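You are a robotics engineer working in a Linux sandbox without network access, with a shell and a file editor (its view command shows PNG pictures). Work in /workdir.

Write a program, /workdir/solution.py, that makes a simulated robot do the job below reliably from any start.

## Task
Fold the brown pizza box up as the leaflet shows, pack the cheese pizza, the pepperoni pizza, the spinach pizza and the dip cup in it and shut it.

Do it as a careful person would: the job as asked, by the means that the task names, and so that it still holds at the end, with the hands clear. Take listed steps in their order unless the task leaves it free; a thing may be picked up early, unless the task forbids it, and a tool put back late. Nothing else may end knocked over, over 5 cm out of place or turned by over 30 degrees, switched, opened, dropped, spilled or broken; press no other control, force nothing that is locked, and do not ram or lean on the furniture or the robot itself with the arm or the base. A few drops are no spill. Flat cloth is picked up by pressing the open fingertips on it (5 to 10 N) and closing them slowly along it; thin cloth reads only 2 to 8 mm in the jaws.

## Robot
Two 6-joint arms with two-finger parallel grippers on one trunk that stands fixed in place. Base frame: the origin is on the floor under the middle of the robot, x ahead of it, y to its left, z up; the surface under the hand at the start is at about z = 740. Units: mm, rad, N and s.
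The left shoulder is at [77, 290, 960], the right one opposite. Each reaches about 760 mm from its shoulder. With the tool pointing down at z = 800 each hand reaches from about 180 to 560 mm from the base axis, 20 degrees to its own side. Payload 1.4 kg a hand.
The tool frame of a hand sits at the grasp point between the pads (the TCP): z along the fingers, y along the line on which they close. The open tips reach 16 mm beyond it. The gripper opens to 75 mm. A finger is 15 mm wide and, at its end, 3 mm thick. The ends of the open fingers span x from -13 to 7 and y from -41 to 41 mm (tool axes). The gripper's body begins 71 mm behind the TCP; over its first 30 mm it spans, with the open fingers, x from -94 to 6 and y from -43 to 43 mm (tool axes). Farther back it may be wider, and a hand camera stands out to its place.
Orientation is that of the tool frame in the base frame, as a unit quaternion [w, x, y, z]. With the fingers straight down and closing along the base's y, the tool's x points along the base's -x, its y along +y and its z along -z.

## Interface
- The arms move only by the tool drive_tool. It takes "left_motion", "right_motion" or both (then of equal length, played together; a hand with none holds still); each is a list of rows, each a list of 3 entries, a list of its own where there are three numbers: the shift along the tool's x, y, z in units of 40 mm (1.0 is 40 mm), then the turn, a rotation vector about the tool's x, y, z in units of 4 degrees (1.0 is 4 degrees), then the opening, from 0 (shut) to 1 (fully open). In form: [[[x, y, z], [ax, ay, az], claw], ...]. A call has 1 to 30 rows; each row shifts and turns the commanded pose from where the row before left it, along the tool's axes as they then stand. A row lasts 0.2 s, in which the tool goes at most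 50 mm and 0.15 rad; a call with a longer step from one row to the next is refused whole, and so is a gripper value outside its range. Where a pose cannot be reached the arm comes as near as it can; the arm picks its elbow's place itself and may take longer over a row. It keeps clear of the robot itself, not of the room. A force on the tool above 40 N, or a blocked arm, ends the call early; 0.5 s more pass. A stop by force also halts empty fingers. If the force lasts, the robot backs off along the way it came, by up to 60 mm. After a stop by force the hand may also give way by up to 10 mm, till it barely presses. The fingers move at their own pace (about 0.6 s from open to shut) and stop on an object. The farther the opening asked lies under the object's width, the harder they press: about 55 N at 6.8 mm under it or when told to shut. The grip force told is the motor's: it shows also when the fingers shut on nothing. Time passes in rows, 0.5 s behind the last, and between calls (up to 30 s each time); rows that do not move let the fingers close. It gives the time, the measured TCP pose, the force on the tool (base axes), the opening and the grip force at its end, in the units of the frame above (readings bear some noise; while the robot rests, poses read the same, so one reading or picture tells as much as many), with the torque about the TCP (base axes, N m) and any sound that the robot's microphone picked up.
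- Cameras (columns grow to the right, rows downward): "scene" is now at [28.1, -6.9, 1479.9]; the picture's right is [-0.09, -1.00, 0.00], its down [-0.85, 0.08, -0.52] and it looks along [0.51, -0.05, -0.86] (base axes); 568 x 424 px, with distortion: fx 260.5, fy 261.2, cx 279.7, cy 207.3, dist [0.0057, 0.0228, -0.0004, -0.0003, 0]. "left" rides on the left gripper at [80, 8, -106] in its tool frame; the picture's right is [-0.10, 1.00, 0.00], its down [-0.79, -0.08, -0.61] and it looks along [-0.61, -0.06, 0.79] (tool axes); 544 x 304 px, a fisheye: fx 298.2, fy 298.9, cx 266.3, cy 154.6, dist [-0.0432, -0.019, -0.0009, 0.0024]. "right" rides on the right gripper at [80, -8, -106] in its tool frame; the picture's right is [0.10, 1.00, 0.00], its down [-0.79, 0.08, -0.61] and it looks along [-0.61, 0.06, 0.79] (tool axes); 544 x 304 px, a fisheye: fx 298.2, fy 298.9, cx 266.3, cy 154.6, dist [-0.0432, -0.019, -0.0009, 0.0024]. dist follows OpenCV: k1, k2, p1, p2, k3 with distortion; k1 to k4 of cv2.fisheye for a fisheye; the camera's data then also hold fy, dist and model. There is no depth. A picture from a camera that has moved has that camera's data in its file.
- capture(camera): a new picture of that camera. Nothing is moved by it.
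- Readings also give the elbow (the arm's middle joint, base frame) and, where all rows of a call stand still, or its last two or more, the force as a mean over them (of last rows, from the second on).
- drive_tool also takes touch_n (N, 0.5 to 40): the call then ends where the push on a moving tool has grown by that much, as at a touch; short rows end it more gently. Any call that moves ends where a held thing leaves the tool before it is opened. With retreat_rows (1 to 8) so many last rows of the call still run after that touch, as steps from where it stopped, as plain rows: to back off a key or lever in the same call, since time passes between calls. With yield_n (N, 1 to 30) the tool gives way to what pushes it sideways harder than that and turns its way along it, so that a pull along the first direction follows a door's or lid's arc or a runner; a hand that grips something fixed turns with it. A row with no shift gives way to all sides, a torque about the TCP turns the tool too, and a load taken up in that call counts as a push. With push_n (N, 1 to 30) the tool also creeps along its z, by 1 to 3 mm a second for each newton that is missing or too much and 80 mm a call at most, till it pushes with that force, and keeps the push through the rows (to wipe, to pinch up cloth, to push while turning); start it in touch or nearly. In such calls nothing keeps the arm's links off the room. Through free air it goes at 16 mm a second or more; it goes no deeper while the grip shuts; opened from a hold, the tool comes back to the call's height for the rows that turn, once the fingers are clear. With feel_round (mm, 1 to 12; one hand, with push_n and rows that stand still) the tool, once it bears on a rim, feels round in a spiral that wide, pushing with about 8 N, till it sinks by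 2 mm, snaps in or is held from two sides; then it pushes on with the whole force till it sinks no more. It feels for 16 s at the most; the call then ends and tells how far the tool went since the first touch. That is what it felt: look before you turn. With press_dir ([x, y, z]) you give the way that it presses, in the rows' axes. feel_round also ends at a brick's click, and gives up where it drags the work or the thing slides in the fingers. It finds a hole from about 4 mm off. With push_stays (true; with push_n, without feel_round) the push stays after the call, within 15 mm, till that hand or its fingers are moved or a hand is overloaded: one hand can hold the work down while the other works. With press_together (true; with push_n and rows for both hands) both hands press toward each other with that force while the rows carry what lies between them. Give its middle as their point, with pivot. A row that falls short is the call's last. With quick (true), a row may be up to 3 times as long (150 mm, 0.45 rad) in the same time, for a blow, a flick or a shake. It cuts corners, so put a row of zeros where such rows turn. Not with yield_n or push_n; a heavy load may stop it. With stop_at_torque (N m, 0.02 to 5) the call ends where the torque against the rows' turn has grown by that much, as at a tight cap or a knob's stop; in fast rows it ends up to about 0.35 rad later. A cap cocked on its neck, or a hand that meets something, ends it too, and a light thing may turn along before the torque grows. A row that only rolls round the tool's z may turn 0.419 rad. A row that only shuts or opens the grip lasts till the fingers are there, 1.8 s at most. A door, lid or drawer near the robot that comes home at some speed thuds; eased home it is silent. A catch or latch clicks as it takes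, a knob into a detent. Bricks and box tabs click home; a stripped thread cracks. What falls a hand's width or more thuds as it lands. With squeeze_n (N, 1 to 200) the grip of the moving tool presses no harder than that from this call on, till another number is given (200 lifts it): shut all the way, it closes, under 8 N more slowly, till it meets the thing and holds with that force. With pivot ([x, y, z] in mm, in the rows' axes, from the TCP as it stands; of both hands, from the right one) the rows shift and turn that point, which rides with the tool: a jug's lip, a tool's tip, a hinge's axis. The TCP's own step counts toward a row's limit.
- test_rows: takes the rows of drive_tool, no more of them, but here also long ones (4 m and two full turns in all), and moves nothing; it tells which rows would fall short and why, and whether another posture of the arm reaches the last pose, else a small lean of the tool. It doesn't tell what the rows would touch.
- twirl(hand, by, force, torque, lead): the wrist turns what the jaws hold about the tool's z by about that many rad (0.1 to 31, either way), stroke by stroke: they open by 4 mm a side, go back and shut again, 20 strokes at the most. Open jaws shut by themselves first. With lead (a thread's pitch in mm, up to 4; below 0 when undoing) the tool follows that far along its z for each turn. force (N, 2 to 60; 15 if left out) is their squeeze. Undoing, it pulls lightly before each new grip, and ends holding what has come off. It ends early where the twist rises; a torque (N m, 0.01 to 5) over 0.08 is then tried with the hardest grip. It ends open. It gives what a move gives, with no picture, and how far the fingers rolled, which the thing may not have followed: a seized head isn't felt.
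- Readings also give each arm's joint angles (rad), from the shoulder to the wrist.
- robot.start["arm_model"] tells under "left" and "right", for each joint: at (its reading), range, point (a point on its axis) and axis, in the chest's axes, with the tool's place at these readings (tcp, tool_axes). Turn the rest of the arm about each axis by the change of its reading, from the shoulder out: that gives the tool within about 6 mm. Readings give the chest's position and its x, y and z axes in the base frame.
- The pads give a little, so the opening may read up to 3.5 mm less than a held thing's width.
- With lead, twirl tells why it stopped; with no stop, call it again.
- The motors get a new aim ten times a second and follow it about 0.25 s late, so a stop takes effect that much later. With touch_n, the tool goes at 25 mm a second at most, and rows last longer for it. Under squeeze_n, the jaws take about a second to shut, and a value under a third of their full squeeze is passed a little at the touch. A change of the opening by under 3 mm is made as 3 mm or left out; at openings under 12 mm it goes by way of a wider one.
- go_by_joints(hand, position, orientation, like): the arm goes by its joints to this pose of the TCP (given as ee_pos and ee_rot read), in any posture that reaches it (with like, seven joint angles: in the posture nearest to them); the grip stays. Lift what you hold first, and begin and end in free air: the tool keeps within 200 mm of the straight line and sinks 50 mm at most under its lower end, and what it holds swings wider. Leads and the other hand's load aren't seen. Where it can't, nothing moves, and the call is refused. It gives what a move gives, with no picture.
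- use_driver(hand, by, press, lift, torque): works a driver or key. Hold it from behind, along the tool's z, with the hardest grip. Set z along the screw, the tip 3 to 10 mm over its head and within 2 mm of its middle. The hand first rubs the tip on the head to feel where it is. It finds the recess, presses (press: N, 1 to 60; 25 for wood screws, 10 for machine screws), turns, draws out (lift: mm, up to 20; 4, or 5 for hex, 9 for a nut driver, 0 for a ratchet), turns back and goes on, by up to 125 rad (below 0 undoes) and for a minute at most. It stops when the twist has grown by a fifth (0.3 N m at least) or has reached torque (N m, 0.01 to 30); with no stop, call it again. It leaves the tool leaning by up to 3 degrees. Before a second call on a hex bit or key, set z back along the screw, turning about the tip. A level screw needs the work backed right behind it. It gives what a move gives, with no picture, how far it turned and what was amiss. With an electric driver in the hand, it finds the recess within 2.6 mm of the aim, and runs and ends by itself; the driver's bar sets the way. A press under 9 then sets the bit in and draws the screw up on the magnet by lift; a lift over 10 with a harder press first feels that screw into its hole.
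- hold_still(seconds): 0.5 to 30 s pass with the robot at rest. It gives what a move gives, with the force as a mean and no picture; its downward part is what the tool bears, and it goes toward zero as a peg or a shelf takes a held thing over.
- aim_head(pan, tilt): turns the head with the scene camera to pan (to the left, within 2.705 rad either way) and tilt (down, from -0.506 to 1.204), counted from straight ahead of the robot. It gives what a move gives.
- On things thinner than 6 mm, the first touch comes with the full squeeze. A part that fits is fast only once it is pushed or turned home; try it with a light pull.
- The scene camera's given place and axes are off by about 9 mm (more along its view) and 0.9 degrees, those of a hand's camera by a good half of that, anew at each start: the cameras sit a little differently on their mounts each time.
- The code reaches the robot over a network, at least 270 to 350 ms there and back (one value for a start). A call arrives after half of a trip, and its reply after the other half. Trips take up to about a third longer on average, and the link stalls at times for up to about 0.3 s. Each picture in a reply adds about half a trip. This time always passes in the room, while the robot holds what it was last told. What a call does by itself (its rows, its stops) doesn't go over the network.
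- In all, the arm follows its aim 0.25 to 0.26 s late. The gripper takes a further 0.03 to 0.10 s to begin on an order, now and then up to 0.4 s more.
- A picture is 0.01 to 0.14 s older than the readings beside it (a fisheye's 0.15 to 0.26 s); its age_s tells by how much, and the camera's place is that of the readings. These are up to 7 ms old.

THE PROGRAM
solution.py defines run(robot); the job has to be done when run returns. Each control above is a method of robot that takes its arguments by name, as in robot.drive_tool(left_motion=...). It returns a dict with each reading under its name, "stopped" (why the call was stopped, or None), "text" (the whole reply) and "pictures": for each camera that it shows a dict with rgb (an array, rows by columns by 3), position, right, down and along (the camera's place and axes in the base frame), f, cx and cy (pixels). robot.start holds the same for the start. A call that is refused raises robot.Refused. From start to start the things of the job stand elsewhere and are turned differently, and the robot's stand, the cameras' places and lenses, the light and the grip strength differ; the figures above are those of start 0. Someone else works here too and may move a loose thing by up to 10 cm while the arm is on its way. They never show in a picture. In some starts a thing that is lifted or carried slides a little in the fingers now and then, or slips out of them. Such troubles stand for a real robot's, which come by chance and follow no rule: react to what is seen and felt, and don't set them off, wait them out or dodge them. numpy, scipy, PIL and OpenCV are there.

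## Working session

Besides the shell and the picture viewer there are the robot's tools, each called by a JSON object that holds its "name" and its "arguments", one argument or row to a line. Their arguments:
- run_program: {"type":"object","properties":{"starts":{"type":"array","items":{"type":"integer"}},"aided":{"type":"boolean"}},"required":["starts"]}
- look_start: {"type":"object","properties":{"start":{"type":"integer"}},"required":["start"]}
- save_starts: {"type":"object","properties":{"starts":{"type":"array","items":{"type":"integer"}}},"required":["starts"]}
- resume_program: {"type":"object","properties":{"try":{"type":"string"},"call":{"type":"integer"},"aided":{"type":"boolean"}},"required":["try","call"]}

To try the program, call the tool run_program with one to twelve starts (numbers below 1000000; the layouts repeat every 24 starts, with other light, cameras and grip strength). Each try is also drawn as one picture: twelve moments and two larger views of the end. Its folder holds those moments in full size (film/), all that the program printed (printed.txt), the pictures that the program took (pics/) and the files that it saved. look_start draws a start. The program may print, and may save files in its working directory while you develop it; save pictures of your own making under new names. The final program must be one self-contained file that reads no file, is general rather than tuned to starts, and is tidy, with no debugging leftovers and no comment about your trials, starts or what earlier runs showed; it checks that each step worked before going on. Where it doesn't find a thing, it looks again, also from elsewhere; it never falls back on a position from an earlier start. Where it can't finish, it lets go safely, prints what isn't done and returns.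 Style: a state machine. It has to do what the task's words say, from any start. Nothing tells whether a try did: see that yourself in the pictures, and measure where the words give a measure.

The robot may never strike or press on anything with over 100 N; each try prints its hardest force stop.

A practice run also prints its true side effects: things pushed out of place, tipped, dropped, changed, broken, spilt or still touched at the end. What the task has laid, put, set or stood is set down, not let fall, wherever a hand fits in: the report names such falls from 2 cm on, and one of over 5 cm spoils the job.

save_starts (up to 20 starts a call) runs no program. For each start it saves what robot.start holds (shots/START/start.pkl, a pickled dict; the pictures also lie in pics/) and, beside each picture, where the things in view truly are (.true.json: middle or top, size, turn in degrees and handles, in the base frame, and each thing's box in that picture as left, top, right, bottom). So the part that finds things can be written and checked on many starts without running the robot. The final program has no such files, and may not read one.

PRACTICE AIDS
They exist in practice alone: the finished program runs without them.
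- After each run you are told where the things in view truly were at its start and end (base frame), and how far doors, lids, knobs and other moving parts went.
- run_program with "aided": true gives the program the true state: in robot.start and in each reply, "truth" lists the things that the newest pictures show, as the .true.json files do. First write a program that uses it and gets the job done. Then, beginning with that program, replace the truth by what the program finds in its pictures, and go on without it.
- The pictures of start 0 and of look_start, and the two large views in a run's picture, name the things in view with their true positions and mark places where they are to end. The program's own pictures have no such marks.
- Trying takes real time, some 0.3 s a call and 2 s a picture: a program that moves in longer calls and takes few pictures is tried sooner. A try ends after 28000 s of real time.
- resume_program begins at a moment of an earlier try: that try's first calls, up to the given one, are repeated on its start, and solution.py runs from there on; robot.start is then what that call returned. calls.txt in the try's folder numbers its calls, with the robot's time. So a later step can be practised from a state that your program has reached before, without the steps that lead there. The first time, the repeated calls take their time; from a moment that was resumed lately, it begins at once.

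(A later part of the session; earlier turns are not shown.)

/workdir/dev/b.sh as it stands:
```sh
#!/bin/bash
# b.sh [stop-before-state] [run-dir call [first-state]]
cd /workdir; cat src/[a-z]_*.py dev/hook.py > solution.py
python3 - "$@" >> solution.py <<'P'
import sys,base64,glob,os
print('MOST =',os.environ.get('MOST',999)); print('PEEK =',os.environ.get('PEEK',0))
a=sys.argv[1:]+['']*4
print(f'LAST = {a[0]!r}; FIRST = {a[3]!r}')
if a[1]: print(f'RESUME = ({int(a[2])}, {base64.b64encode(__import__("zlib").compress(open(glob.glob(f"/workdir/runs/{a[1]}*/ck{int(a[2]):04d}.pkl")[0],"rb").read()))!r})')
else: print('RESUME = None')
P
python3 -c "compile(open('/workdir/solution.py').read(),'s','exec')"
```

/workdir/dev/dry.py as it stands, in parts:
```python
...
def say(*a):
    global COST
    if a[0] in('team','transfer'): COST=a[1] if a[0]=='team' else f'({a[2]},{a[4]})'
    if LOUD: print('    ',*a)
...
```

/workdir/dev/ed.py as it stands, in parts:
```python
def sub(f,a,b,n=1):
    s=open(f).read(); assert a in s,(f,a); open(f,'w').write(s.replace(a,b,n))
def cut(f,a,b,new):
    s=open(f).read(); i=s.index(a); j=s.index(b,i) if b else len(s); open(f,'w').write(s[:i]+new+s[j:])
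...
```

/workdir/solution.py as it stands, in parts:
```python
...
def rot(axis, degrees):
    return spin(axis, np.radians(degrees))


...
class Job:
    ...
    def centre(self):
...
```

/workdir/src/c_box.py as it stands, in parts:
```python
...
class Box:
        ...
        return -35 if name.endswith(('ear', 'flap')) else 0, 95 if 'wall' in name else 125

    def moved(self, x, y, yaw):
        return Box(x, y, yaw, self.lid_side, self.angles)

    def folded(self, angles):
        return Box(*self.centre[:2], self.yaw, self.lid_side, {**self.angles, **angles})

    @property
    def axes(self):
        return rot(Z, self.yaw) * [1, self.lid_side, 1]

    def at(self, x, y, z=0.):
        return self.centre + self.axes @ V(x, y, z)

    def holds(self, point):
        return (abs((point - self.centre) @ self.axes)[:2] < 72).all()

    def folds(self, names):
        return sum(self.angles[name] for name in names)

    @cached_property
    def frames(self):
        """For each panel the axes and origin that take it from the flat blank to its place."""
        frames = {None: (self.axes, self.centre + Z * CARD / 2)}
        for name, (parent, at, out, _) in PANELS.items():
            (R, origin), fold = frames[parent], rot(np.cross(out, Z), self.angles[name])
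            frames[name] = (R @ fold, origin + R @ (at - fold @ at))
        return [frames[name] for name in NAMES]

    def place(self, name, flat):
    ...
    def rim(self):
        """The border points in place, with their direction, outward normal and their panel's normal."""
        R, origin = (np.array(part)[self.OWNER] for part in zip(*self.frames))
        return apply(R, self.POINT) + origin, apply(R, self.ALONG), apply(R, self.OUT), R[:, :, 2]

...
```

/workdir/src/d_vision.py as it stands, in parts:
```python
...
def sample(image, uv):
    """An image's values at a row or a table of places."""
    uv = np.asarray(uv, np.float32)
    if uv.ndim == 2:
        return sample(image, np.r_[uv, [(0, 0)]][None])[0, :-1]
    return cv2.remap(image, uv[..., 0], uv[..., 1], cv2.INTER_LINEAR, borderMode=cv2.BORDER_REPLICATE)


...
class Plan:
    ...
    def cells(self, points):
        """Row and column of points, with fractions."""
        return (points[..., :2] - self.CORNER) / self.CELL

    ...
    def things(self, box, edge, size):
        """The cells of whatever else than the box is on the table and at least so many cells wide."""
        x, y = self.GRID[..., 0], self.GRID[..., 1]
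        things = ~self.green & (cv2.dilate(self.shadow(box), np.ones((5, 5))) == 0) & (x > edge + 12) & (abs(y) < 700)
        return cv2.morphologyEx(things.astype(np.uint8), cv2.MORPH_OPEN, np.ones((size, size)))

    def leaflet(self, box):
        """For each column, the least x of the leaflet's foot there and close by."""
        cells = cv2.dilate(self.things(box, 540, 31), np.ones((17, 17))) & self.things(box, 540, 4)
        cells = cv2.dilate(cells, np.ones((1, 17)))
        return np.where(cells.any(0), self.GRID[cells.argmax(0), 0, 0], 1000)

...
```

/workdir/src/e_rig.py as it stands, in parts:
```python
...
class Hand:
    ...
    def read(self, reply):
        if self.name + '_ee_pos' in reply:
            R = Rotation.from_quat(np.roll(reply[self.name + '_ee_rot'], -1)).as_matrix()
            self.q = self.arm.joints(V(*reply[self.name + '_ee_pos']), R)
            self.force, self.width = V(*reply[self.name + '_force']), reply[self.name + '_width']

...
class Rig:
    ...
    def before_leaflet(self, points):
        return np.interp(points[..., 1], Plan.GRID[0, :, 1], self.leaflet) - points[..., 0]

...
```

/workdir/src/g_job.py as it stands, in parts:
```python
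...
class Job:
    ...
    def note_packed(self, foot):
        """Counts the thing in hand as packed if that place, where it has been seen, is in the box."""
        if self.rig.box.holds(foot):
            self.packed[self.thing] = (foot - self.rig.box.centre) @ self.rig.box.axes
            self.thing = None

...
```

```bash
cd /workdir; cat src/g_job.py; cat dev/ed.py; cat dev/dry.py
```

```text
# ---------------------------------------------------------------- the job

FRONT = ('front wall', 'wall top', 'inner wall')
LID = ('back wall', 'lid')
ENDS_OF_BOX = ('far ', 'near ')
LOCKED = 245            # the least sum of the front's creases with the tabs in their slots
SET = .65               # the share of a bend, beyond its first 11 degrees, that stays


@dataclass(frozen=True)
class Fold:
    """A step of the leaflet."""
    plan: str               # the method that plans it
    creases: tuple
    least: float            # what they add up to when it is done
    rest: float = 0.        # where a single crease should come to rest
    most: float = 0.        # how far it may be bent for that


FOLDS = (*(Fold('plan_side', (end + 'side',), 76, 83, 160) for end in ENDS_OF_BOX),
         *(Fold('plan_ear', (end + 'front ear',), 62, 88, 165) for end in ENDS_OF_BOX),
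         Fold('plan_front', FRONT, 80), Fold('plan_tuck', FRONT, LOCKED),
         *(Fold('plan_ear', (end + 'back ear',), 66, 88, 165) for end in ENDS_OF_BOX),
         *(Fold('plan_wing', (end + 'wing',), 88, 95, 172) for end in ENDS_OF_BOX),
         Fold('plan_flap', ('flap',), 46, 54, 125))
LID_UP = Fold('plan_lid', LID, 35)


class Job:
    """The state machine: each state is a method that gives the name of the next. Every step that touches the box is followed
    by 'inspect', which measures what it did, and by 'choose', which repeats it or goes on."""
    MOST_TRIES, MOST_TROUBLES = 6, 14

    def __init__(self, robot):
        self.rig = Packer(robot)
        self.tries, self.troubles, self.calibrated = Counter(), 0, False
        self.fold, self.farther, self.places = None, Counter(), []
        self.place, self.thing, self.packed, self.undone = None, None, {}, 'the box is not folded'

    def step(self, state):
        try:
            return getattr(self, state)()
        except (Trouble, self.rig.robot.Refused) as trouble:
            print(f'{state}: {trouble}')
            self.troubles += 1
            self.rig.withdraw()
            return 'give_up' if self.troubles > self.MOST_TROUBLES else 'inspect' if self.calibrated else 'survey'

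    def give_up(self):
        self.rig.withdraw()
        print('Not finished:', self.undone)

    # Looking

    def overview(self, guesses, span):
        """Clears the view and finds the box, in one of these states, with the scene camera; if need be from other sides."""
        rig = self.rig
        for hand in rig.hands:
            rig.park(hand)
        for pan in (None, .3, -.3):
            if pan is not None:
                rig.note(rig.robot.aim_head(pan=pan, tilt=1.))
            view = rig.view()
            found = rig.whereabouts(view, guesses, span)
            if found:
                rig.box = found
                rig.unsettle(span / 13, 3)
            placed = [guess.moved(*rig.box.centre[:2], rig.box.yaw) for guess in guesses if guess.lid_side == rig.box.lid_side]
            free = list(rig.outcomes[-1])
            rig.box = fold_to_fit([view], placed, free, (20, 10, 5)) if free else placed[0]
            seen = rig.fit(view, skip=free)
            if pan is not None:
                rig.note(rig.robot.aim_head(pan=0., tilt=1.))
            if seen:
                return view, placed
        raise Trouble('the box is not found')

    def survey(self):
        rig = self.rig
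        rig.box = None
        rig.forget()
        rig.note(rig.robot.aim_head(pan=0., tilt=1.))
        for hand in rig.hands:
            rig.park(hand, afresh=True)
        view, _ = self.overview([Box(450, -84 * side, 0, side) for side in (1, -1)], 400)
        plan = Plan(view)
        rig.table_edge, rig.leaflet = plan.table_edge(), plan.leaflet(rig.box)
        return 'calibrate'

    def calibrate(self):
        rig = self.rig
        before = rig.view()
        for hand in rig.hands:
            rig.calibrate(hand)
            rig.park(hand)
        after = rig.view()
        before.p, before.R = after.p, after.R
        for view in (before, after):
            view.register(rig.box, np.diag(np.repeat([20., 1], 3) ** 2))
        say('moved px', norm(before.project(rig.box.rim[0]) - after.project(rig.box.rim[0])).max())
        if norm(before.project(rig.box.rim[0]) - after.project(rig.box.rim[0])).max() > 1.5:
            raise Trouble('the blank has been moved')
        self.calibrated = True
        return 'inspect'

    def inspect(self):
        """Finds the box and the things, and measures the creases that the last step has worked on."""
        rig = self.rig
        view, guesses = self.overview([rig.box.folded(outcome) for outcome in rig.outcomes], 130)
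        self.note_table(view)
        free = list(rig.outcomes[-1])
        if free:
            close = rig.look_from(*rig.vantage(self.fold.creases))
            rig.fit(close, skip=free)
            guesses = [guess.moved(*rig.box.centre[:2], rig.box.yaw) for guess in (rig.box, *guesses)]
            rig.box = fold_to_fit([close, view], guesses, free)
            measured(self, free)
            short = self.fold.rest - rig.box.folds(self.fold.creases)
            if 0 < short < .3 * self.fold.rest:
                self.farther[self.fold] += short / SET
            if rig.box.folds(FRONT) > LOCKED:
                rig.box = rig.box.folded({end + name: 90 for end in ENDS_OF_BOX for name in ('side', 'front ear')})
        rig.outcomes = [{}]
        return 'choose'

    def note_table(self, view):
        """Notes where the things and their boards are, and the best place for the box."""
        rig, plan = self.rig, Plan(view)
        rig.table_edge, rig.leaflet = plan.table_edge(), plan.leaflet(rig.box)
        rig.feet = rig.things_in(view)
        if self.thing in rig.feet:
            self.note_packed(rig.feet[self.thing])
        rig.feet = {**{thing: foot for thing, foot in rig.feet.items() if not rig.box.holds(foot)},
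                    **{thing: rig.box.at(*spot) for thing, spot in self.packed.items()}}
        rig.boards = plan.boards(rig.box, rig.table_edge, [foot for foot in rig.feet.values() if not rig.box.holds(foot)])
        box, room = rig.box, plan.room(rig.box, rig.table_edge)
        creased = box.angles['flap'] > 40
        least = max(rig.table_edge + 102, 395) if creased else 395
        outline = np.unique(((box.rim[0] - box.centre) @ box.axes * [.1, .1, 0]).round(), axis=0) * 10

        def cost(goal):
            way = [box.moved(*(box.centre + (goal.centre - box.centre) * share)[:2], box.yaw + (goal.yaw - box.yaw) * share) for share in (.33, .67, 1)]
            gaps = [sample(room, plan.cells(step.centre + outline @ step.axes.T)[:, ::-1]).min() for step in way]
            ahead = goal.centre[0] - least
            edge = 3 * max(-ahead, 0) * (least > 395) if creased else 6 * max(23 - abs(goal.centre[0] - rig.table_edge - 133), 0) * (box.angles['near side'] < 40)
            leaflet = 4 * max(130 - rig.before_leaflet(np.array([goal.at(91, y) for y in range(-150, 330, 30)])).min(), 0) * (not creased)
            return abs(ahead) + edge + leaflet + abs(goal.centre[1] + 84 * box.lid_side) / 2 + 5 * abs(goal.yaw) + 4 * max(45 - gaps[-1], 0) + 20 * max(10 - min(gaps), 0)

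        self.places = sorted((box.moved(least + x, y, 0) for x in range(-40, 31, 5) for y in range(-204, 205, 6)), key=cost)
        say('place', self.places[0].centre, round(cost(self.places[0])), round(cost(box)), rig.table_edge, rig.leaflet.min(), {t.name[:4]: f.round().tolist() for t, f in rig.feet.items()})
        self.place = self.places[0] if cost(box) > cost(self.places[0]) + (35 if box.angles['far side'] < 40 else 55) else None
        self.places = [place for place in self.places if cost(place) < cost(self.places[0]) + 250]

    def note_packed(self, foot):
        """Counts the thing in hand as packed if that place, where it has been seen, is in the box."""
        if self.rig.box.holds(foot):
            self.packed[self.thing] = (foot - self.rig.box.centre) @ self.rig.box.axes
            self.thing = None

    def choose(self):
        """Picks the first step that is not done yet."""
        rig, box = self.rig, self.rig.box
        folds = [fold for fold in FOLDS if box.folds(fold.creases) < fold.least]
        loose = [thing for thing in THINGS if thing not in self.packed]
        self.fold = folds[0] if folds else LID_UP
        if folds:
            state, what = 'seat' if box.folds(FRONT) > LOCKED and rig.clicks < 2 and not self.tries['seat', self.fold] else 'make_fold', self.fold
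            self.undone = f'the {what.creases[0]} is not folded, nothing is packed and the box is not shut'
        elif loose:
            state, self.thing, what = 'pack', loose[0], loose[0]
            self.undone = f'not packed: {", ".join(thing.name for thing in loose)}; the box is not shut'
        elif box.folds(LID) < 176.5:
            state = 'make_fold' if box.folds(LID) < LID_UP.least else 'shut' if box.folds(LID) < 168 else 'press_lid'
            what, self.undone = LID_UP, 'the box is not shut'
        else:
            return 'finish'
        if self.place and box.folds(LID) < 10 and self.tries['shift', what] < 3 and not self.tries['make_room', what]:
            state = 'shift'
        self.tries[state, what] += 1
        return state if self.tries[state, what] <= self.MOST_TRIES else 'give_up'

    def finish(self):
        for hand in self.rig.hands:
            self.rig.park(hand)
        print('The box is folded, packed and shut.')

    # Folding

    def make_fold(self):
        try:
            plan = getattr(self, self.fold.plan)()
        except NoRoom:
            return 'make_room'
        self.rig.bend(*plan)
        return 'inspect'

    def make_room(self):
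        """Finds the best place for the box at which the hands can make the fold."""
        rig, box, tried = self.rig, self.rig.box, [self.rig.box]
        self.tries['make_room', self.fold] += 1
        for place in self.places:
            if len(tried) < 20 and min(norm(place.centre - other.centre) for other in tried) > 17:
                tried.append(place)
                rig.box = box.moved(*place.centre[:2], 0)
                try:
                    getattr(self, self.fold.plan)()
                    self.place = rig.box
                    return 'shift'
                except NoRoom:
                    continue
                finally:
                    rig.box, rig.outcomes = box, [{}]
        return 'give_up'

    def shift(self):
        floor = [(0, 2)] if self.packed else [(x, y) for x in range(-70, 71, 20) for y in (-70, -40, -10)]
        self.rig.drag(self.place, [floor, [(x, y) for x in range(-70, 71, 20) for y in (230, 260)]])
        return 'inspect'

    def seat(self):
        """Presses the inner wall right down, so that its tabs click home."""
        rig = self.rig
        aims = [(hand, Aim(rig.box.at(0, -91, 52), plumb(way * rig.box.axes[:, 1]), .8)) for hand in rig.hands for way in (1, -1)]
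        hand, aim = min(aims, key=lambda pair: rig.strain(pair[0], pair[1:]) + norm(pair[1].point - pair[0].arm.base) / 100)
        rig.press(hand, aim, 32)
        rig.let_up(hand)
        return 'inspect'

    # The plan for a fold is the working hand, its strokes, the other hand's stance and press, and the seconds to hold the bend.

    def overbend(self):
        return min(self.fold.rest / SET + 11 + self.farther[self.fold], self.fold.most)

    def plan_panel(self, edges, spots):
        """Takes a panel up at one of these points of its edge and bends it over, while the other hand presses on one of the spots."""
        rig, (name,), angle = self.rig, self.fold.creases, self.overbend()
        creases = [Crease(rig.box, name, V(*edge, 0)) for edge in edges]
        options = [(abs(lean) / 12, hand, crease.scoop(sign, lean, angle, crease.at(0, crease.width + 10)[0] < rig.table_edge))
                   for hand in rig.hands for crease in creases for lean in (0, -14, 14) for sign in (1, -1)]
        return *rig.team(options, spots, [rig.box.folded({name: a}) for a in (45, 90, angle)]), 28, 12

    def plan_side(self):
        name, = self.fold.creases
        sign = PANELS[name][2][0]
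        self.rig.expect([name.replace('side', part) for part in ('side', 'front ear', 'back ear')], (40, -12, -12), (83, -12, -12))
        return self.plan_panel([(140 * sign, y) for y in range(-60, 61, 30)], [(x * sign, y) for x in range(-35, 26, 15) for y in range(-80, 81, 20)])

    def plan_wing(self):
        sign = PANELS[self.fold.creases[0]][2][0]
        self.rig.expect(self.fold.creases, [45], [96])
        return self.plan_panel([(127.7 * sign, y) for y in range(215, 291, 25)], [(x * sign, y) for x in range(-35, 26, 15) for y in range(170, 311, 20)])

    def plan_flap(self):
        self.rig.expect(self.fold.creases, [28], [60])
        return self.plan_panel([(x, 367) for x in (-30, 0, 30)], [(x, y) for x in range(-40, 41, 20) for y in range(195, 271, 15)])

    def plan_ear(self):
        rig, (name,), angle = self.rig, self.fold.creases, self.overbend()
        toward = PANELS[name][2][1]
        crease = Crease(rig.box, name, V(138 * np.sign(PANELS[name][3][0, 0]), 127 * toward, 0))
        options = [((tilt / 18) ** 2, hand, crease.roll(sign, rot(np.cross(crease.foot - hand.arm.base, Z), tilt), angle, self.fold.rest))
                   for hand in rig.hands for tilt in (0, 10, 20, 30) for sign in (1, -1)]
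        spots = [(x, y) for x in range(-40, 41, 20) for y in ((0, 20, 40, 60, 80) if toward < 0 else (-50, -30, 200, 230, 260, 290))]
        rig.expect([name], [45], [88])
        return *rig.team(options, spots, [rig.box.folded({name: a}) for a in (90, angle)], grip=.8), 16, 12

    def team_for_front(self, strokes, rows):
        rig = self.rig
        options = [(abs(lean) / 12 + abs(x) / 25, hand, strokes(Front(rig.box, x), sign, lean))
                   for hand in rig.hands for x in (0, -15, 15) for lean in (0, -14, 14) for sign in (1, -1)]
        boxes = [rig.box.folded(dict(zip(FRONT, (90, a, a)))) for a in (30, 50)]
        return rig.team(options, [(x, y) for x in range(-40, 41, 20) for y in rows], boxes, grip=.8)

    def plan_front(self):
        self.rig.expect(FRONT, (22, 15, 0), (52, 47, 2))
        return *self.team_for_front(Front.scoop, range(-10, 61, 14)), 18, 10

    def plan_tuck(self):
        self.rig.clicks = 0
        self.rig.expect(FRONT, (55, 55, 35), (88, 75, 60), (90, 83, 96))
        return *self.team_for_front(Front.tuck, (60, 80, 120, 160)), 20, 1

    def plan_lid(self):
        rig = self.rig
        options = [(abs(lean) / 12, hand, Lid(rig.box).lift(sign, lean)) for hand in rig.hands for lean in (0, -14, 14) for sign in (1, -1)]
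        boxes = [rig.box.folded(dict(zip(LID, angles))) for angles in ((45, 30), (90, 28))]
        rig.expect(LID, (14, 8), (42, 11))
        return *rig.team(options, [(x, y) for x in (-8, 0, 8) for y in (-12, -4, 4)], boxes), 15, 5

    # Packing and shutting

    def pack(self):
        rig = self.rig
        in_sight = self.thing in rig.feet and self.tries['pack', self.thing] % 3
        foot = rig.feet[self.thing] if in_sight else rig.seek(self.thing)
        self.note_packed(foot)
        if self.thing:
            rig.transfer(self.thing, foot)
        return 'inspect'

    def expect_lid(self):
        rest = min(self.rig.box.angles['flap'], 70)
        self.rig.expect((*LID, 'flap'), (90, 90, 88), (88, 76, rest), (48, 38, rest))

    def shut(self):
        self.expect_lid()
        self.rig.shut()
        return 'inspect'

    def press_lid(self):
        """Pushes a lid that stands a little ajar right down."""
        rig = self.rig
        self.expect_lid()
        hand, top = rig.hands[::rig.box.lid_side][1], Lid(rig.box).guide(166, 50.5)
        rig.travel(hand, top.shifted(60 * Z))
        rig.press_down(hand, top)
        rig.let_up(hand)
        return 'inspect'


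def run(robot):
    job, state = Job(robot), 'survey'
    while state:
        state = job.step(state)
def sub(f,a,b,n=1):
    s=open(f).read(); assert a in s,(f,a); open(f,'w').write(s.replace(a,b,n))
def cut(f,a,b,new):
    s=open(f).read(); i=s.index(a); j=s.index(b,i) if b else len(s); open(f,'w').write(s[:i]+new+s[j:])
A,B,C,D,W,E,F,G=(f'/workdir/src/{n}.py' for n in 'a_geometry b_arm c_box d_vision d_wares e_rig f_hands g_job'.split())
# kinematic dry run of the whole job on a layout: dry.py start...
exec(open('/workdir/dev/off.py').read())
import sys, traceback
class Fake:
    Refused=KeyError
    def __init__(s,n): s.n=0; s.t=0; s.start=start(n); s.guard=99
    def bind(s,job): s.job=job; s.pose={h.name:h.arm.pose(h.sent) for h in job.rig.hands}; s.grip={h.name:h.aim.grip for h in job.rig.hands}
    def reply(s):
        r={'stopped':None,'text':'','clock':s.t}
        for h in s.job.rig.hands:
            p,R=s.pose[h.name]; r[h.name+'_ee_pos']=p; r[h.name+'_ee_rot']=np.roll(Rotation.from_matrix(R).as_quat(),1); r[h.name+'_width']=max(75*s.grip[h.name],s.job.thing.width-1 if s.job.thing else 2.5)
            low=min((p+R@V(2,y*s.grip[h.name],16))[2] for y in (-37.5,37.5)); r[h.name+'_force']=[0,0,8 if low<742 else 0]
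        return r
    def drive_tool(s,**k):
        s.n+=1; n=max(len(v) for a,v in k.items() if a.endswith('_motion')); s.t+=.2*n+.85
        for i in range(n):
            for h in HANDS:
                if h+'_motion' in k:
                    d,w,g=k[h+'_motion'][i]; p,R=s.pose[h]; assert norm(V(*d))*40<=50 and norm(np.radians(V(*w)*4))<=.15,(d,w)
                    s.pose[h]=(p+R@V(*d)*40,R@rotmat(np.radians(V(*w)*4))); s.grip[h]=g
            s.guard=min(s.guard,gap(*[h.balls(h.arm.joints(*s.pose[h.name]),s.grip[h.name],GUARD) for h in s.job.rig.hands]))
        return s.reply()
    def hold_still(s,seconds): s.n+=1; s.t+=seconds; return s.reply()
    def go_by_joints(s,**k): s.n+=1; return s.reply()
LOUD=os.environ.get('LOUD')
def say(*a):
    global COST
    if a[0] in('team','transfer'): COST=a[1] if a[0]=='team' else f'({a[2]},{a[4]})'
    if LOUD: print('    ',*a)
def peek(*a): pass
truly=measured=peek
Rig.view=lambda s,h=None: None
Hand.now=(lambda old: lambda s,tip=TIPS,grip=None: s.aim.by_tip(tip).but(force=0*Z) if hasattr(s,'aim') else old(s,tip,grip))(Hand.now)
Rig.felt=Hands.expect_box=lambda *a: None
Hand.load=lambda s: s.aim.force
Lid.slope_at=lambda s,p: 176
def dry(n,first=None):
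    global sightings,locate,Plan,COST
    T=truth(n); fake=Fake(n); job=Job(fake); fake.bind(job); rig=job.rig; job.calibrated=True
    v=View(fake.start['pictures']['scene']); rig.box=truebox(T['brown pizza box'])
    feet={t:V(*T[t.name]['centre'][:2],752) for t in THINGS if t.name in T}
    class P(Plan0):
        def __init__(s,view):
            s.view=v; s.green=np.ones(s.GRID.shape[:2],bool)
            for a,b in ((0,2),(1,3)):
                p,q=(V(*T[THINGS[k].name]['centre'][:2]) for k in (a,b)); u=unit(q-p); d=s.GRID[...,:2]-(p+q)/2
                s.green&=(abs(d@u)>100)|(abs(d@u[::-1].__mul__([1,-1]))>42)
        table_edge=lambda s: edge
        leaflet=lambda s,b: leaf
    edge=Plan0(v).table_edge(); leaf=np.where(abs(Plan0.GRID[0,:,1]+20)<260,np.maximum(Plan0(v).leaflet(rig.box),605),1000); Plan=P
    Packer.things_in=lambda s,view: dict(feet)
    sightings=lambda view,level: {t:[f] for t,f in feet.items()}
    locate=lambda view,thing,top: top
    def inspect(self):
        for h in rig.hands: rig.park(h)
        rig.box=rig.box.folded(rig.outcomes[1 if len(rig.outcomes[0])==3 and 'lid' in rig.outcomes[0] else -1]); feet.update({t:f for t,f in rig.feet.items() if rig.box.holds(f)}); self.note_table(v)
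        if rig.outcomes[-1]: rig.look_from(*rig.vantage(self.fold.creases))
        if rig.box.folds(FRONT)>LOCKED: rig.clicks=2; rig.box=rig.box.folded({e+m:90 for e in('near ','far ') for m in('side','front ear')})
        rig.outcomes=[{}]; return 'choose'
    Job.inspect=inspect
    for h in rig.hands: rig.park(h)
    state='inspect'; out=[]; t0=time.time()
    while state:
        COST=''; fake.guard=99
        if first and state not in ('inspect','choose','shift'):
            if first in (state,job.fold.plan[5:] if state=='make_fold' else ''): first=None
            else:
                keep=Hands.team,Hands.bend,Hands.vantage,Hands.look_from,Packer.transfer; Hands.team=lambda *a,**k:(); Hands.bend=Hands.look_from=lambda *a,**k:None; Hands.vantage=lambda *a:()
                Packer.transfer=lambda s,t,f: s.feet.update({t:s.box.at(0,0,3)})
                getattr(job,state)(); state=job.inspect(); Hands.team,Hands.bend,Hands.vantage,Hands.look_from,Packer.transfer=keep; continue
        try: new=getattr(job,state)()
        except Trouble as e:
            out.append(f'!!{state}: {e}'); 
            if LOUD: traceback.print_exc(limit=-3)
            if state in('inspect','shift') or len(out)>40: break
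            for h in rig.hands: h.cargo=None
            rig.withdraw(); new='inspect'; out.append('')
            if state=='pack': job.note_packed(rig.box.at(0,0)); job.packed={t:(s if norm(s[:2])>1 else V(0,500,0)) for t,s in job.packed.items()}
        if state not in('inspect','choose','finish'): out.append(f'{job.fold.plan[5:] if state=="make_fold" else state}{COST}'+(str(rig.box.centre[:2]) if state=='shift' else ''))
        if fake.guard<9: out.append(f'GUARD{fake.guard:.0f}')
        state=new
    print(n,edge,' '.join(out),f't={fake.t:.0f} cpu={time.time()-t0:.0f}',flush=True)
Plan0=Plan
if __name__=='__main__':
    for n in sys.argv[1:]: dry(int(n),os.environ.get('FIRST'))
```

```bash
cd /workdir; cat > /tmp/e.py <<'E'
exec(open('/workdir/dev/ed.py').read())
sub(C,'''    @property
    def axes(self):''','''    @cached_property
    def axes(self):''')
cut(G,'''        box, room = rig.box, plan.room(rig.box, rig.table_edge)
''','''    def note_packed(''','''        self.note_places(plan)

    def note_places(self, plan):
        """Ranks the places to which the box can be slid: square to the robot, within easy reach, clear of the other things.
        The sides are best taken up well on the table or well over its edge."""
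        rig, box, room = self.rig, self.rig.box, plan.room(self.rig.box, self.rig.table_edge)
        creased = box.angles['flap'] > 40
        least = max(rig.table_edge + 102, 395) if creased else 395
        goals = np.array([(*box.centre[:2], box.yaw)] + [(least + x, y, 0) for x in range(-40, 31, 5) for y in range(-204, 205, 6)])
        outline = np.unique(((box.rim[0] - box.centre) @ box.axes * [.1, .1 * box.lid_side, 0]).round(), axis=0) * 10

        def placed(points, poses):
            return points @ rot(Z, poses[:, 2]).transpose(0, 2, 1) + poses[:, None] * [1, 1, 0]

        gaps = [sample(room, plan.cells(placed(outline, goals[0] + (goals - goals[0]) * share))[..., ::-1]).min(1) for share in (.33, .67, 1)]
        x, y, yaw = goals.T
        costs = abs(x - least) + abs(y + 84 * box.lid_side) / 2 + 5 * abs(yaw) + 4 * np.maximum(45 - gaps[-1], 0) + 20 * np.maximum(10 - np.min(gaps, 0), 0)
        if creased:
            costs += 3 * np.maximum(least - x, 0) * (least > 395)
        else:
            far_side = placed(np.array([(91, y * box.lid_side, 0) for y in range(-150, 330, 30)]), goals)
            costs += 4 * np.maximum(130 - rig.before_leaflet(far_side).min(1), 0)
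            costs += 6 * np.maximum(23 - abs(x - rig.table_edge - 133), 0) * (box.angles['near side'] < 40)
        order = 1 + costs[1:].argsort()
        self.places = [box.moved(*goals[i]) for i in order if costs[i] < costs[order[0]] + 250]
        self.place = self.places[0] if costs[0] > costs[order[0]] + (35 if box.angles['far side'] < 40 else 55) else None
        say('place', self.places[0].centre, round(costs[order[0]]), round(costs[0]), rig.table_edge, rig.leaflet.min(), {t.name[:4]: f.round().tolist() for t, f in rig.feet.items()})

''')
E
python3 /tmp/e.py; cat dev/off.py; dev/b.sh; time python3 dev/dry.py 4
```

```text
import json, glob, pickle, time, os
from PIL import Image
for f in sorted(glob.glob('/workdir/src/[a-z]_*.py')): exec(open(f).read())
np.set_printoptions(precision=1, suppress=True, linewidth=200)
def loadpic(f):
    d=json.load(open(f.replace('.png','.json'))); d['rgb']=np.array(Image.open(f).convert('RGB')); return d
def start(s): return pickle.load(open(f'/workdir/shots/{s}/start.pkl','rb'))
def truth(s):
    th={}
    for c in ['scene','left','right']:
        for t in json.load(open(f'/workdir/shots/{s}/pics/000_{c}.true.json'))['things']: th[t['name']]=t
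    return th
def truebox(t):
    y=t['yaw']; return Box(*t['centre'][:2],y,1) if abs(y)<90 else Box(*t['centre'][:2],y%360-180,-1)
def draw(v,box,sc=2):
    im=cv2.resize(v.rgb,None,fx=sc,fy=sc,interpolation=cv2.INTER_CUBIC); idx,pt,n,backed=v.outline(box); uv=v.project(pt)
    for p,k in zip(uv,backed): cv2.circle(im,(int((p[0]+.5)*sc),int((p[1]+.5)*sc)),1,(0,255,255) if k else (255,0,255),-1)
    return im
def tile(ims,cols,f='/tmp/m.png'):
    ims=list(ims); h=max(i.shape[0] for i in ims); w=max(i.shape[1] for i in ims); W=np.zeros((h*((len(ims)+cols-1)//cols),w*cols,3),np.uint8)
    for k,i in enumerate(ims): W[k//cols*h:k//cols*h+i.shape[0],k%cols*w:k%cols*w+i.shape[1]]=i
    Image.fromarray(W).save(f)
The box is folded, packed and shut.
4 282.0 shift[385. -84.] side2.7 side2.7 ear1.5 ear3.5 front2.7 tuck1.8 ear3.6 ear2.0 wing3.0 wing3.0 flap1.4 pack(0.0,0) pack(3.9,22) pack(2.7,12) pack(2.2,0) lid5.4 shut t=1162 cpu=55
real	0m56.118s
user	0m46.947s
sys	0m8.542s
```

{"name": "run_program", "arguments": {
  "starts": [4,0],
  "aided": true
}}

```text
start 4: the program ran to its end; ended at 744 s after 310 calls; force stops 0; side effects: none; picture: runs/071_start4/film.png
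truly, at the start (base frame, mm): brown pizza box middle [466.0, -72.0, 741.0], turned 5.0 degrees; cheese pizza middle [469.0, 381.0, 760.0], turned -53.0 degrees; brown pizza box inside top [466.0, -70.0, 743.0], turned 5.0 degrees; pepperoni pizza middle [594.0, -483.0, 760.0], turned 113.0 degrees; spinach pizza middle [548.0, 441.0, 760.0], turned 27.0 degrees; dip cup middle [498.0, -454.0, 762.0], turned 73.0 degrees; brown pizza box left front ear middle [362.0, -204.0, 741.0], turned to -0.0 degrees (shut 90.0, open 0.0); brown pizza box left side middle [351.0, -82.0, 741.0], turned to 0.0 degrees (shut 90.0, open 0.0); brown pizza box front wall middle [477.0, -192.0, 741.0], turned to -0.0 degrees (shut 90.0, open 0.0); brown pizza box wall top middle [479.0, -219.0, 741.0], turned to -0.0 degrees (shut 90.0, open 0.0); brown pizza box inner wall middle [482.0, -246.0, 741.0], turned to 0.0 degrees (shut 90.0, open 0.0); brown pizza box left back ear middle [340.0, 37.0, 741.0], turned to 0.0 degrees (shut 90.0, open 0.0); brown pizza box right front ear middle [592.0, -183.0, 741.0], turned to -0.0 degrees (shut 90.0, open 0.0); brown pizza box back wall middle [454.0, 49.0, 741.0], turned to -0.0 degrees (shut 90.0, open 0.0); brown pizza box right side middle [581.0, -61.0, 741.0], turned to 0.0 degrees (shut 90.0, open 0.0); brown pizza box lid flap middle [433.0, 274.0, 741.0], turned to 0.0 degrees (shut 90.0, open 0.0)
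truly, at the end (base frame, mm): brown pizza box middle [394.0, -92.0, 741.0], turned 0.0 degrees; cheese pizza middle [469.0, 381.0, 760.0], turned -53.0 degrees; brown pizza box inside top [394.0, -90.0, 743.0], turned 0.0 degrees; pepperoni pizza middle [594.0, -483.0, 760.0], turned 113.0 degrees; spinach pizza middle [548.0, 441.0, 760.0], turned 27.0 degrees; dip cup middle [498.0, -454.0, 762.0], turned 73.0 degrees; serving board middle [546.0, -468.0, 746.0], turned 73.0 degrees; serving board middle [508.0, 411.0, 746.0], turned -53.0 degrees; brown pizza box inner wall middle [395.0, -267.0, 742.0], turned to -0.0 degrees (shut 90.0, open 0.0); brown pizza box lid flap middle [391.0, 255.0, 742.0], turned to 0.0 degrees (shut 90.0, open 0.0); brown pizza box wall top middle [395.0, -240.0, 742.0], turned to -0.0 degrees (shut 90.0, open 0.0); brown pizza box left front ear middle [279.0, -215.0, 742.0], turned to 0.0 degrees (shut 90.0, open 0.0); brown pizza box front wall middle [395.0, -213.0, 742.0], turned to 0.0 degrees (shut 90.0, open 0.0); brown pizza box right front ear middle [490.0, -214.0, 765.0], turned to -1.0 degrees (shut 90.0, open 0.0)
truly, parts that move: brown pizza box left front ear turns from 90 (shut) to 0 (open) degrees: -0 at the start, -0 to -0 on the way, 0 at the end; brown pizza box left side turns from 90 (shut) to 0 (open) degrees: 0 at the start, 0 to 0 on the way, 0 at the end; brown pizza box front wall turns from 90 (shut) to 0 (open) degrees: -0 at the start, -0 to -0 on the way, 0 at the end; brown pizza box wall top turns from 90 (shut) to 0 (open) degrees: -0 at the start, -0 to -0 on the way, -0 at the end; brown pizza box inner wall turns from 90 (shut) to 0 (open) degrees: 0 at the start, 0 to 0 on the way, -0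 at the end; brown pizza box left back ear turns from 90 (shut) to 0 (open) degrees: 0 at the start, 0 to 0 on the way, 0 at the end; brown pizza box right front ear turns from 90 (shut) to 0 (open) degrees: -0 at the start, -4.2 to -0 on the way, -1 at the end; brown pizza box back wall turns from 90 (shut) to 0 (open) degrees: -0 at the start, -0 to -0 on the way, -0 at the end
#6 == calibrate t=10
#19 fit hand 0.65 [455.9 -57.8   4.8] err [-10.1  14.2  -0.2]
#25 fit hand 0.69 [454.5 -57.3   4.8] err [-11.5  14.7  -0.2]
#47 == shift t=85
#76 == shift t=142
#104 == make_fold t=196
#141 measured {'far side': (82, 81), 'far front ear': (-2, -1), 'far back ear': (1, -1)}
#141 == make_fold t=294
make_fold: the finger has slipped off the card
#163 measured {'near side': (8, 0), 'near front ear': (0, 0), 'near back ear': (1, 0)}
#163 == make_fold t=355
make_fold: the finger has slipped off the card
#186 measured {'near side': (8, 0), 'near front ear': (1, 0), 'near back ear': (1, 0)}
#186 == make_fold t=419
make_fold: the finger has slipped off the card
#209 measured {'near side': (8, 0), 'near front ear': (1, 0), 'near back ear': (1, 0)}
#209 == shift t=484
#235 == make_fold t=536
make_fold: the finger has slipped off the card
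#258 measured {'near side': (2, 0), 'near front ear': (2, 0), 'near back ear': (2, 0)}
#258 == make_fold t=599
make_fold: the finger has slipped off the card
#281 measured {'near side': (8, 0), 'near front ear': (1, 0), 'near back ear': (1, 0)}
#281 == make_fold t=664
make_fold: the finger has slipped off the card
#304 measured {'near side': (8, 0), 'near front ear': (1, 0), 'near back ear': (1, 0)}
#304 == give_up t=728
Not finished: the near side is not folded, nothing is packed and the box is not shut
#310 == None t=744

start 0: the program ran to its end; ended at 518 s after 230 calls; force stops 6, the hardest at 49 N; side effects: none; picture: runs/071_start0/film.png
truly, at the start (base frame, mm): brown pizza box middle [489.0, -39.0, 741.0], turned 17.0 degrees; cheese pizza middle [430.0, 383.0, 760.0], turned -99.0 degrees; brown pizza box inside top [489.0, -37.0, 743.0], turned 17.0 degrees; pepperoni pizza middle [512.0, -386.0, 760.0], turned 147.0 degrees; spinach pizza middle [528.0, 368.0, 760.0], turned -19.0 degrees; dip cup middle [416.0, -415.0, 762.0], turned 107.0 degrees; brown pizza box left lid wing middle [318.0, 160.0, 741.0], turned to 0.0 degrees (shut 90.0, open 0.0); brown pizza box left back ear middle [344.0, 43.0, 741.0], turned to 0.0 degrees (shut 90.0, open 0.0); brown pizza box lid middle [420.0, 187.0, 741.0], turned to 0.0 degrees (shut 90.0, open 0.0); brown pizza box back wall middle [454.0, 77.0, 741.0], turned to -0.0 degrees (shut 90.0, open 0.0); brown pizza box left side middle [378.0, -72.0, 741.0], turned to 0.0 degrees (shut 90.0, open 0.0); brown pizza box left front ear middle [414.0, -189.0, 741.0], turned to -0.0 degrees (shut 90.0, open 0.0); brown pizza box lid flap middle [388.0, 294.0, 741.0], turned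 to 0.0 degrees (shut 90.0, open 0.0); brown pizza box right lid wing middle [521.0, 221.0, 741.0], turned to 0.0 degrees (shut 90.0, open 0.0); brown pizza box right back ear middle [565.0, 110.0, 741.0], turned to 0.0 degrees (shut 90.0, open 0.0); brown pizza box front wall middle [524.0, -154.0, 741.0], turned to -0.0 degrees (shut 90.0, open 0.0)
truly, at the end (base frame, mm): brown pizza box middle [383.0, -54.0, 741.0], turned -1.0 degrees; cheese pizza middle [430.0, 383.0, 760.0], turned -99.0 degrees; brown pizza box inside top [383.0, -53.0, 743.0], turned -1.0 degrees; pepperoni pizza middle [512.0, -386.0, 760.0], turned 147.0 degrees; spinach pizza middle [528.0, 368.0, 760.0], turned -19.0 degrees; dip cup middle [416.0, -415.0, 762.0], turned 107.0 degrees; serving board middle [464.0, -400.0, 746.0], turned 107.0 degrees; serving board middle [479.0, 376.0, 746.0], turned -99.0 degrees; brown pizza box lid flap middle [392.0, 293.0, 742.0], turned to 0.0 degrees (shut 90.0, open 0.0); brown pizza box inner wall middle [378.0, -229.0, 742.0], turned to -0.0 degrees (shut 90.0, open 0.0); brown pizza box wall top middle [379.0, -202.0, 742.0], turned to 0.0 degrees (shut 90.0, open 0.0); brown pizza box left lid wing middle [283.0, 188.0, 742.0], turned to 0.1 degrees (shut 90.0, open 0.0); brown pizza box left front ear middle [264.0, -174.0, 742.0], turned to 0.0 degrees (shut 90.0, open 0.0); brown pizza box lid middle [389.0, 182.0, 742.0], turned to -0.0 degrees (shut 90.0, open 0.0); brown pizza box front wall middle [380.0, -175.0, 742.0], turned to 0.0 degrees (shut 90.0, open 0.0)
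truly, parts that move: brown pizza box left lid wing turns from 90 (shut) to 0 (open) degrees: 0 at the start, 0 to 0.1 on the way, 0.1 at the end; brown pizza box left back ear turns from 90 (shut) to 0 (open) degrees: 0 at the start, 0 to 0 on the way, 0 at the end; brown pizza box lid turns from 90 (shut) to 0 (open) degrees: 0 at the start, 0 to 0 on the way, -0 at the end; brown pizza box back wall turns from 90 (shut) to 0 (open) degrees: -0 at the start, -0 to -0 on the way, 0 at the end; brown pizza box left side turns from 90 (shut) to 0 (open) degrees: 0 at the start, 0 to 0 on the way, 0 at the end; brown pizza box left front ear turns from 90 (shut) to 0 (open) degrees: -0 at the start, -0 to 0.1 on the way, 0 at the end; brown pizza box lid flap turns from 90 (shut) to 0 (open) degrees: 0 at the start, 0 to 0 on the way, 0 at the end; brown pizza box right lid wing turns from 90 (shut) to 0 (open) degrees: 0 at the start, 0 to 0 on the way, 0 at the end
ight_finger_force: 35.9
right_joint angles: [0.518, 0.382, 0.0, 2.363, 0.11, 1.658, 0.503]
right_elbow: [163.0, -240.9, 1204.9]
right hand out of reach, approached as far as the arm can: row 2 (row 2: the arm would meet the robot's body; short by 3.0 mm and 0.0 rad)
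left joints allow a turn about the tool's z of: [1.047, -3.142]
right joints allow a turn about the tool's z of: [1.571, -2.793]
chest position: [-0.1, 0.1, 960.1]
chest axes: [[1.0, 0.0, 0.0001], [0.0, 1.0, -0.0001], [-0.0001, 0.0001, 1.0]]
head pan, tilt: [0.002, 1.0]
#74 == shift t=138
#97 == shift t=185
#120 == make_fold t=231
make_fold: a move ended early: stopped in row 3 (left hand): the force on the tool passed its limit at 43 N (the readings are from after the stop); the commanded pose is now the measured one
#137 measured {'far side': (0, 0), 'far front ear': (0, 0), 'far back ear': (0, 0)}
#137 == make_fold t=277
make_fold: a move ended early: stopped in row 3 (left hand): the force on the tool passed its limit at 49 N (the readings are from after the stop); the commanded pose is now the measured one
#154 measured {'far side': (1, 0), 'far front ear': (1, 0), 'far back ear': (0, 0)}
#154 == make_fold t=321
make_fold: a move ended early: stopped in row 3 (left hand): the force on the tool passed its limit at 41 N (the readings are from after the stop); the commanded pose is now the measured one
#172 measured {'far side': (2, 0), 'far front ear': (-1, 0), 'far back ear': (1, 0)}
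#172 == make_fold t=367
make_fold: a move ended early: stopped in row 3 (left hand): the force on the tool passed its limit at 40 N (the readings are from after the stop); the commanded pose is now the measured one
#190 measured {'far side': (0, 0), 'far front ear': (-1, 0), 'far back ear': (-2, 0)}
#190 == make_fold t=414
make_fold: a move ended early: stopped in row 3 (left hand): the force on the tool passed its limit at 42 N (the readings are from after the stop); the commanded pose is now the measured one
#207 measured {'far side': (2, 0), 'far front ear': (-1, 0), 'far back ear': (1, 0)}
#207 == make_fold t=457
make_fold: a move ended early: stopped in row 3 (left hand): the force on the tool passed its limit at 47 N (the readings are from after the stop); the commanded pose is now the measured one
#224 measured {'far side': (0, 0), 'far front ear': (-1, 0), 'far back ear': (0, 0)}
#224 == give_up t=501
Not finished: the far side is not folded, nothing is packed and the box is not shut
#230 == None t=518
```

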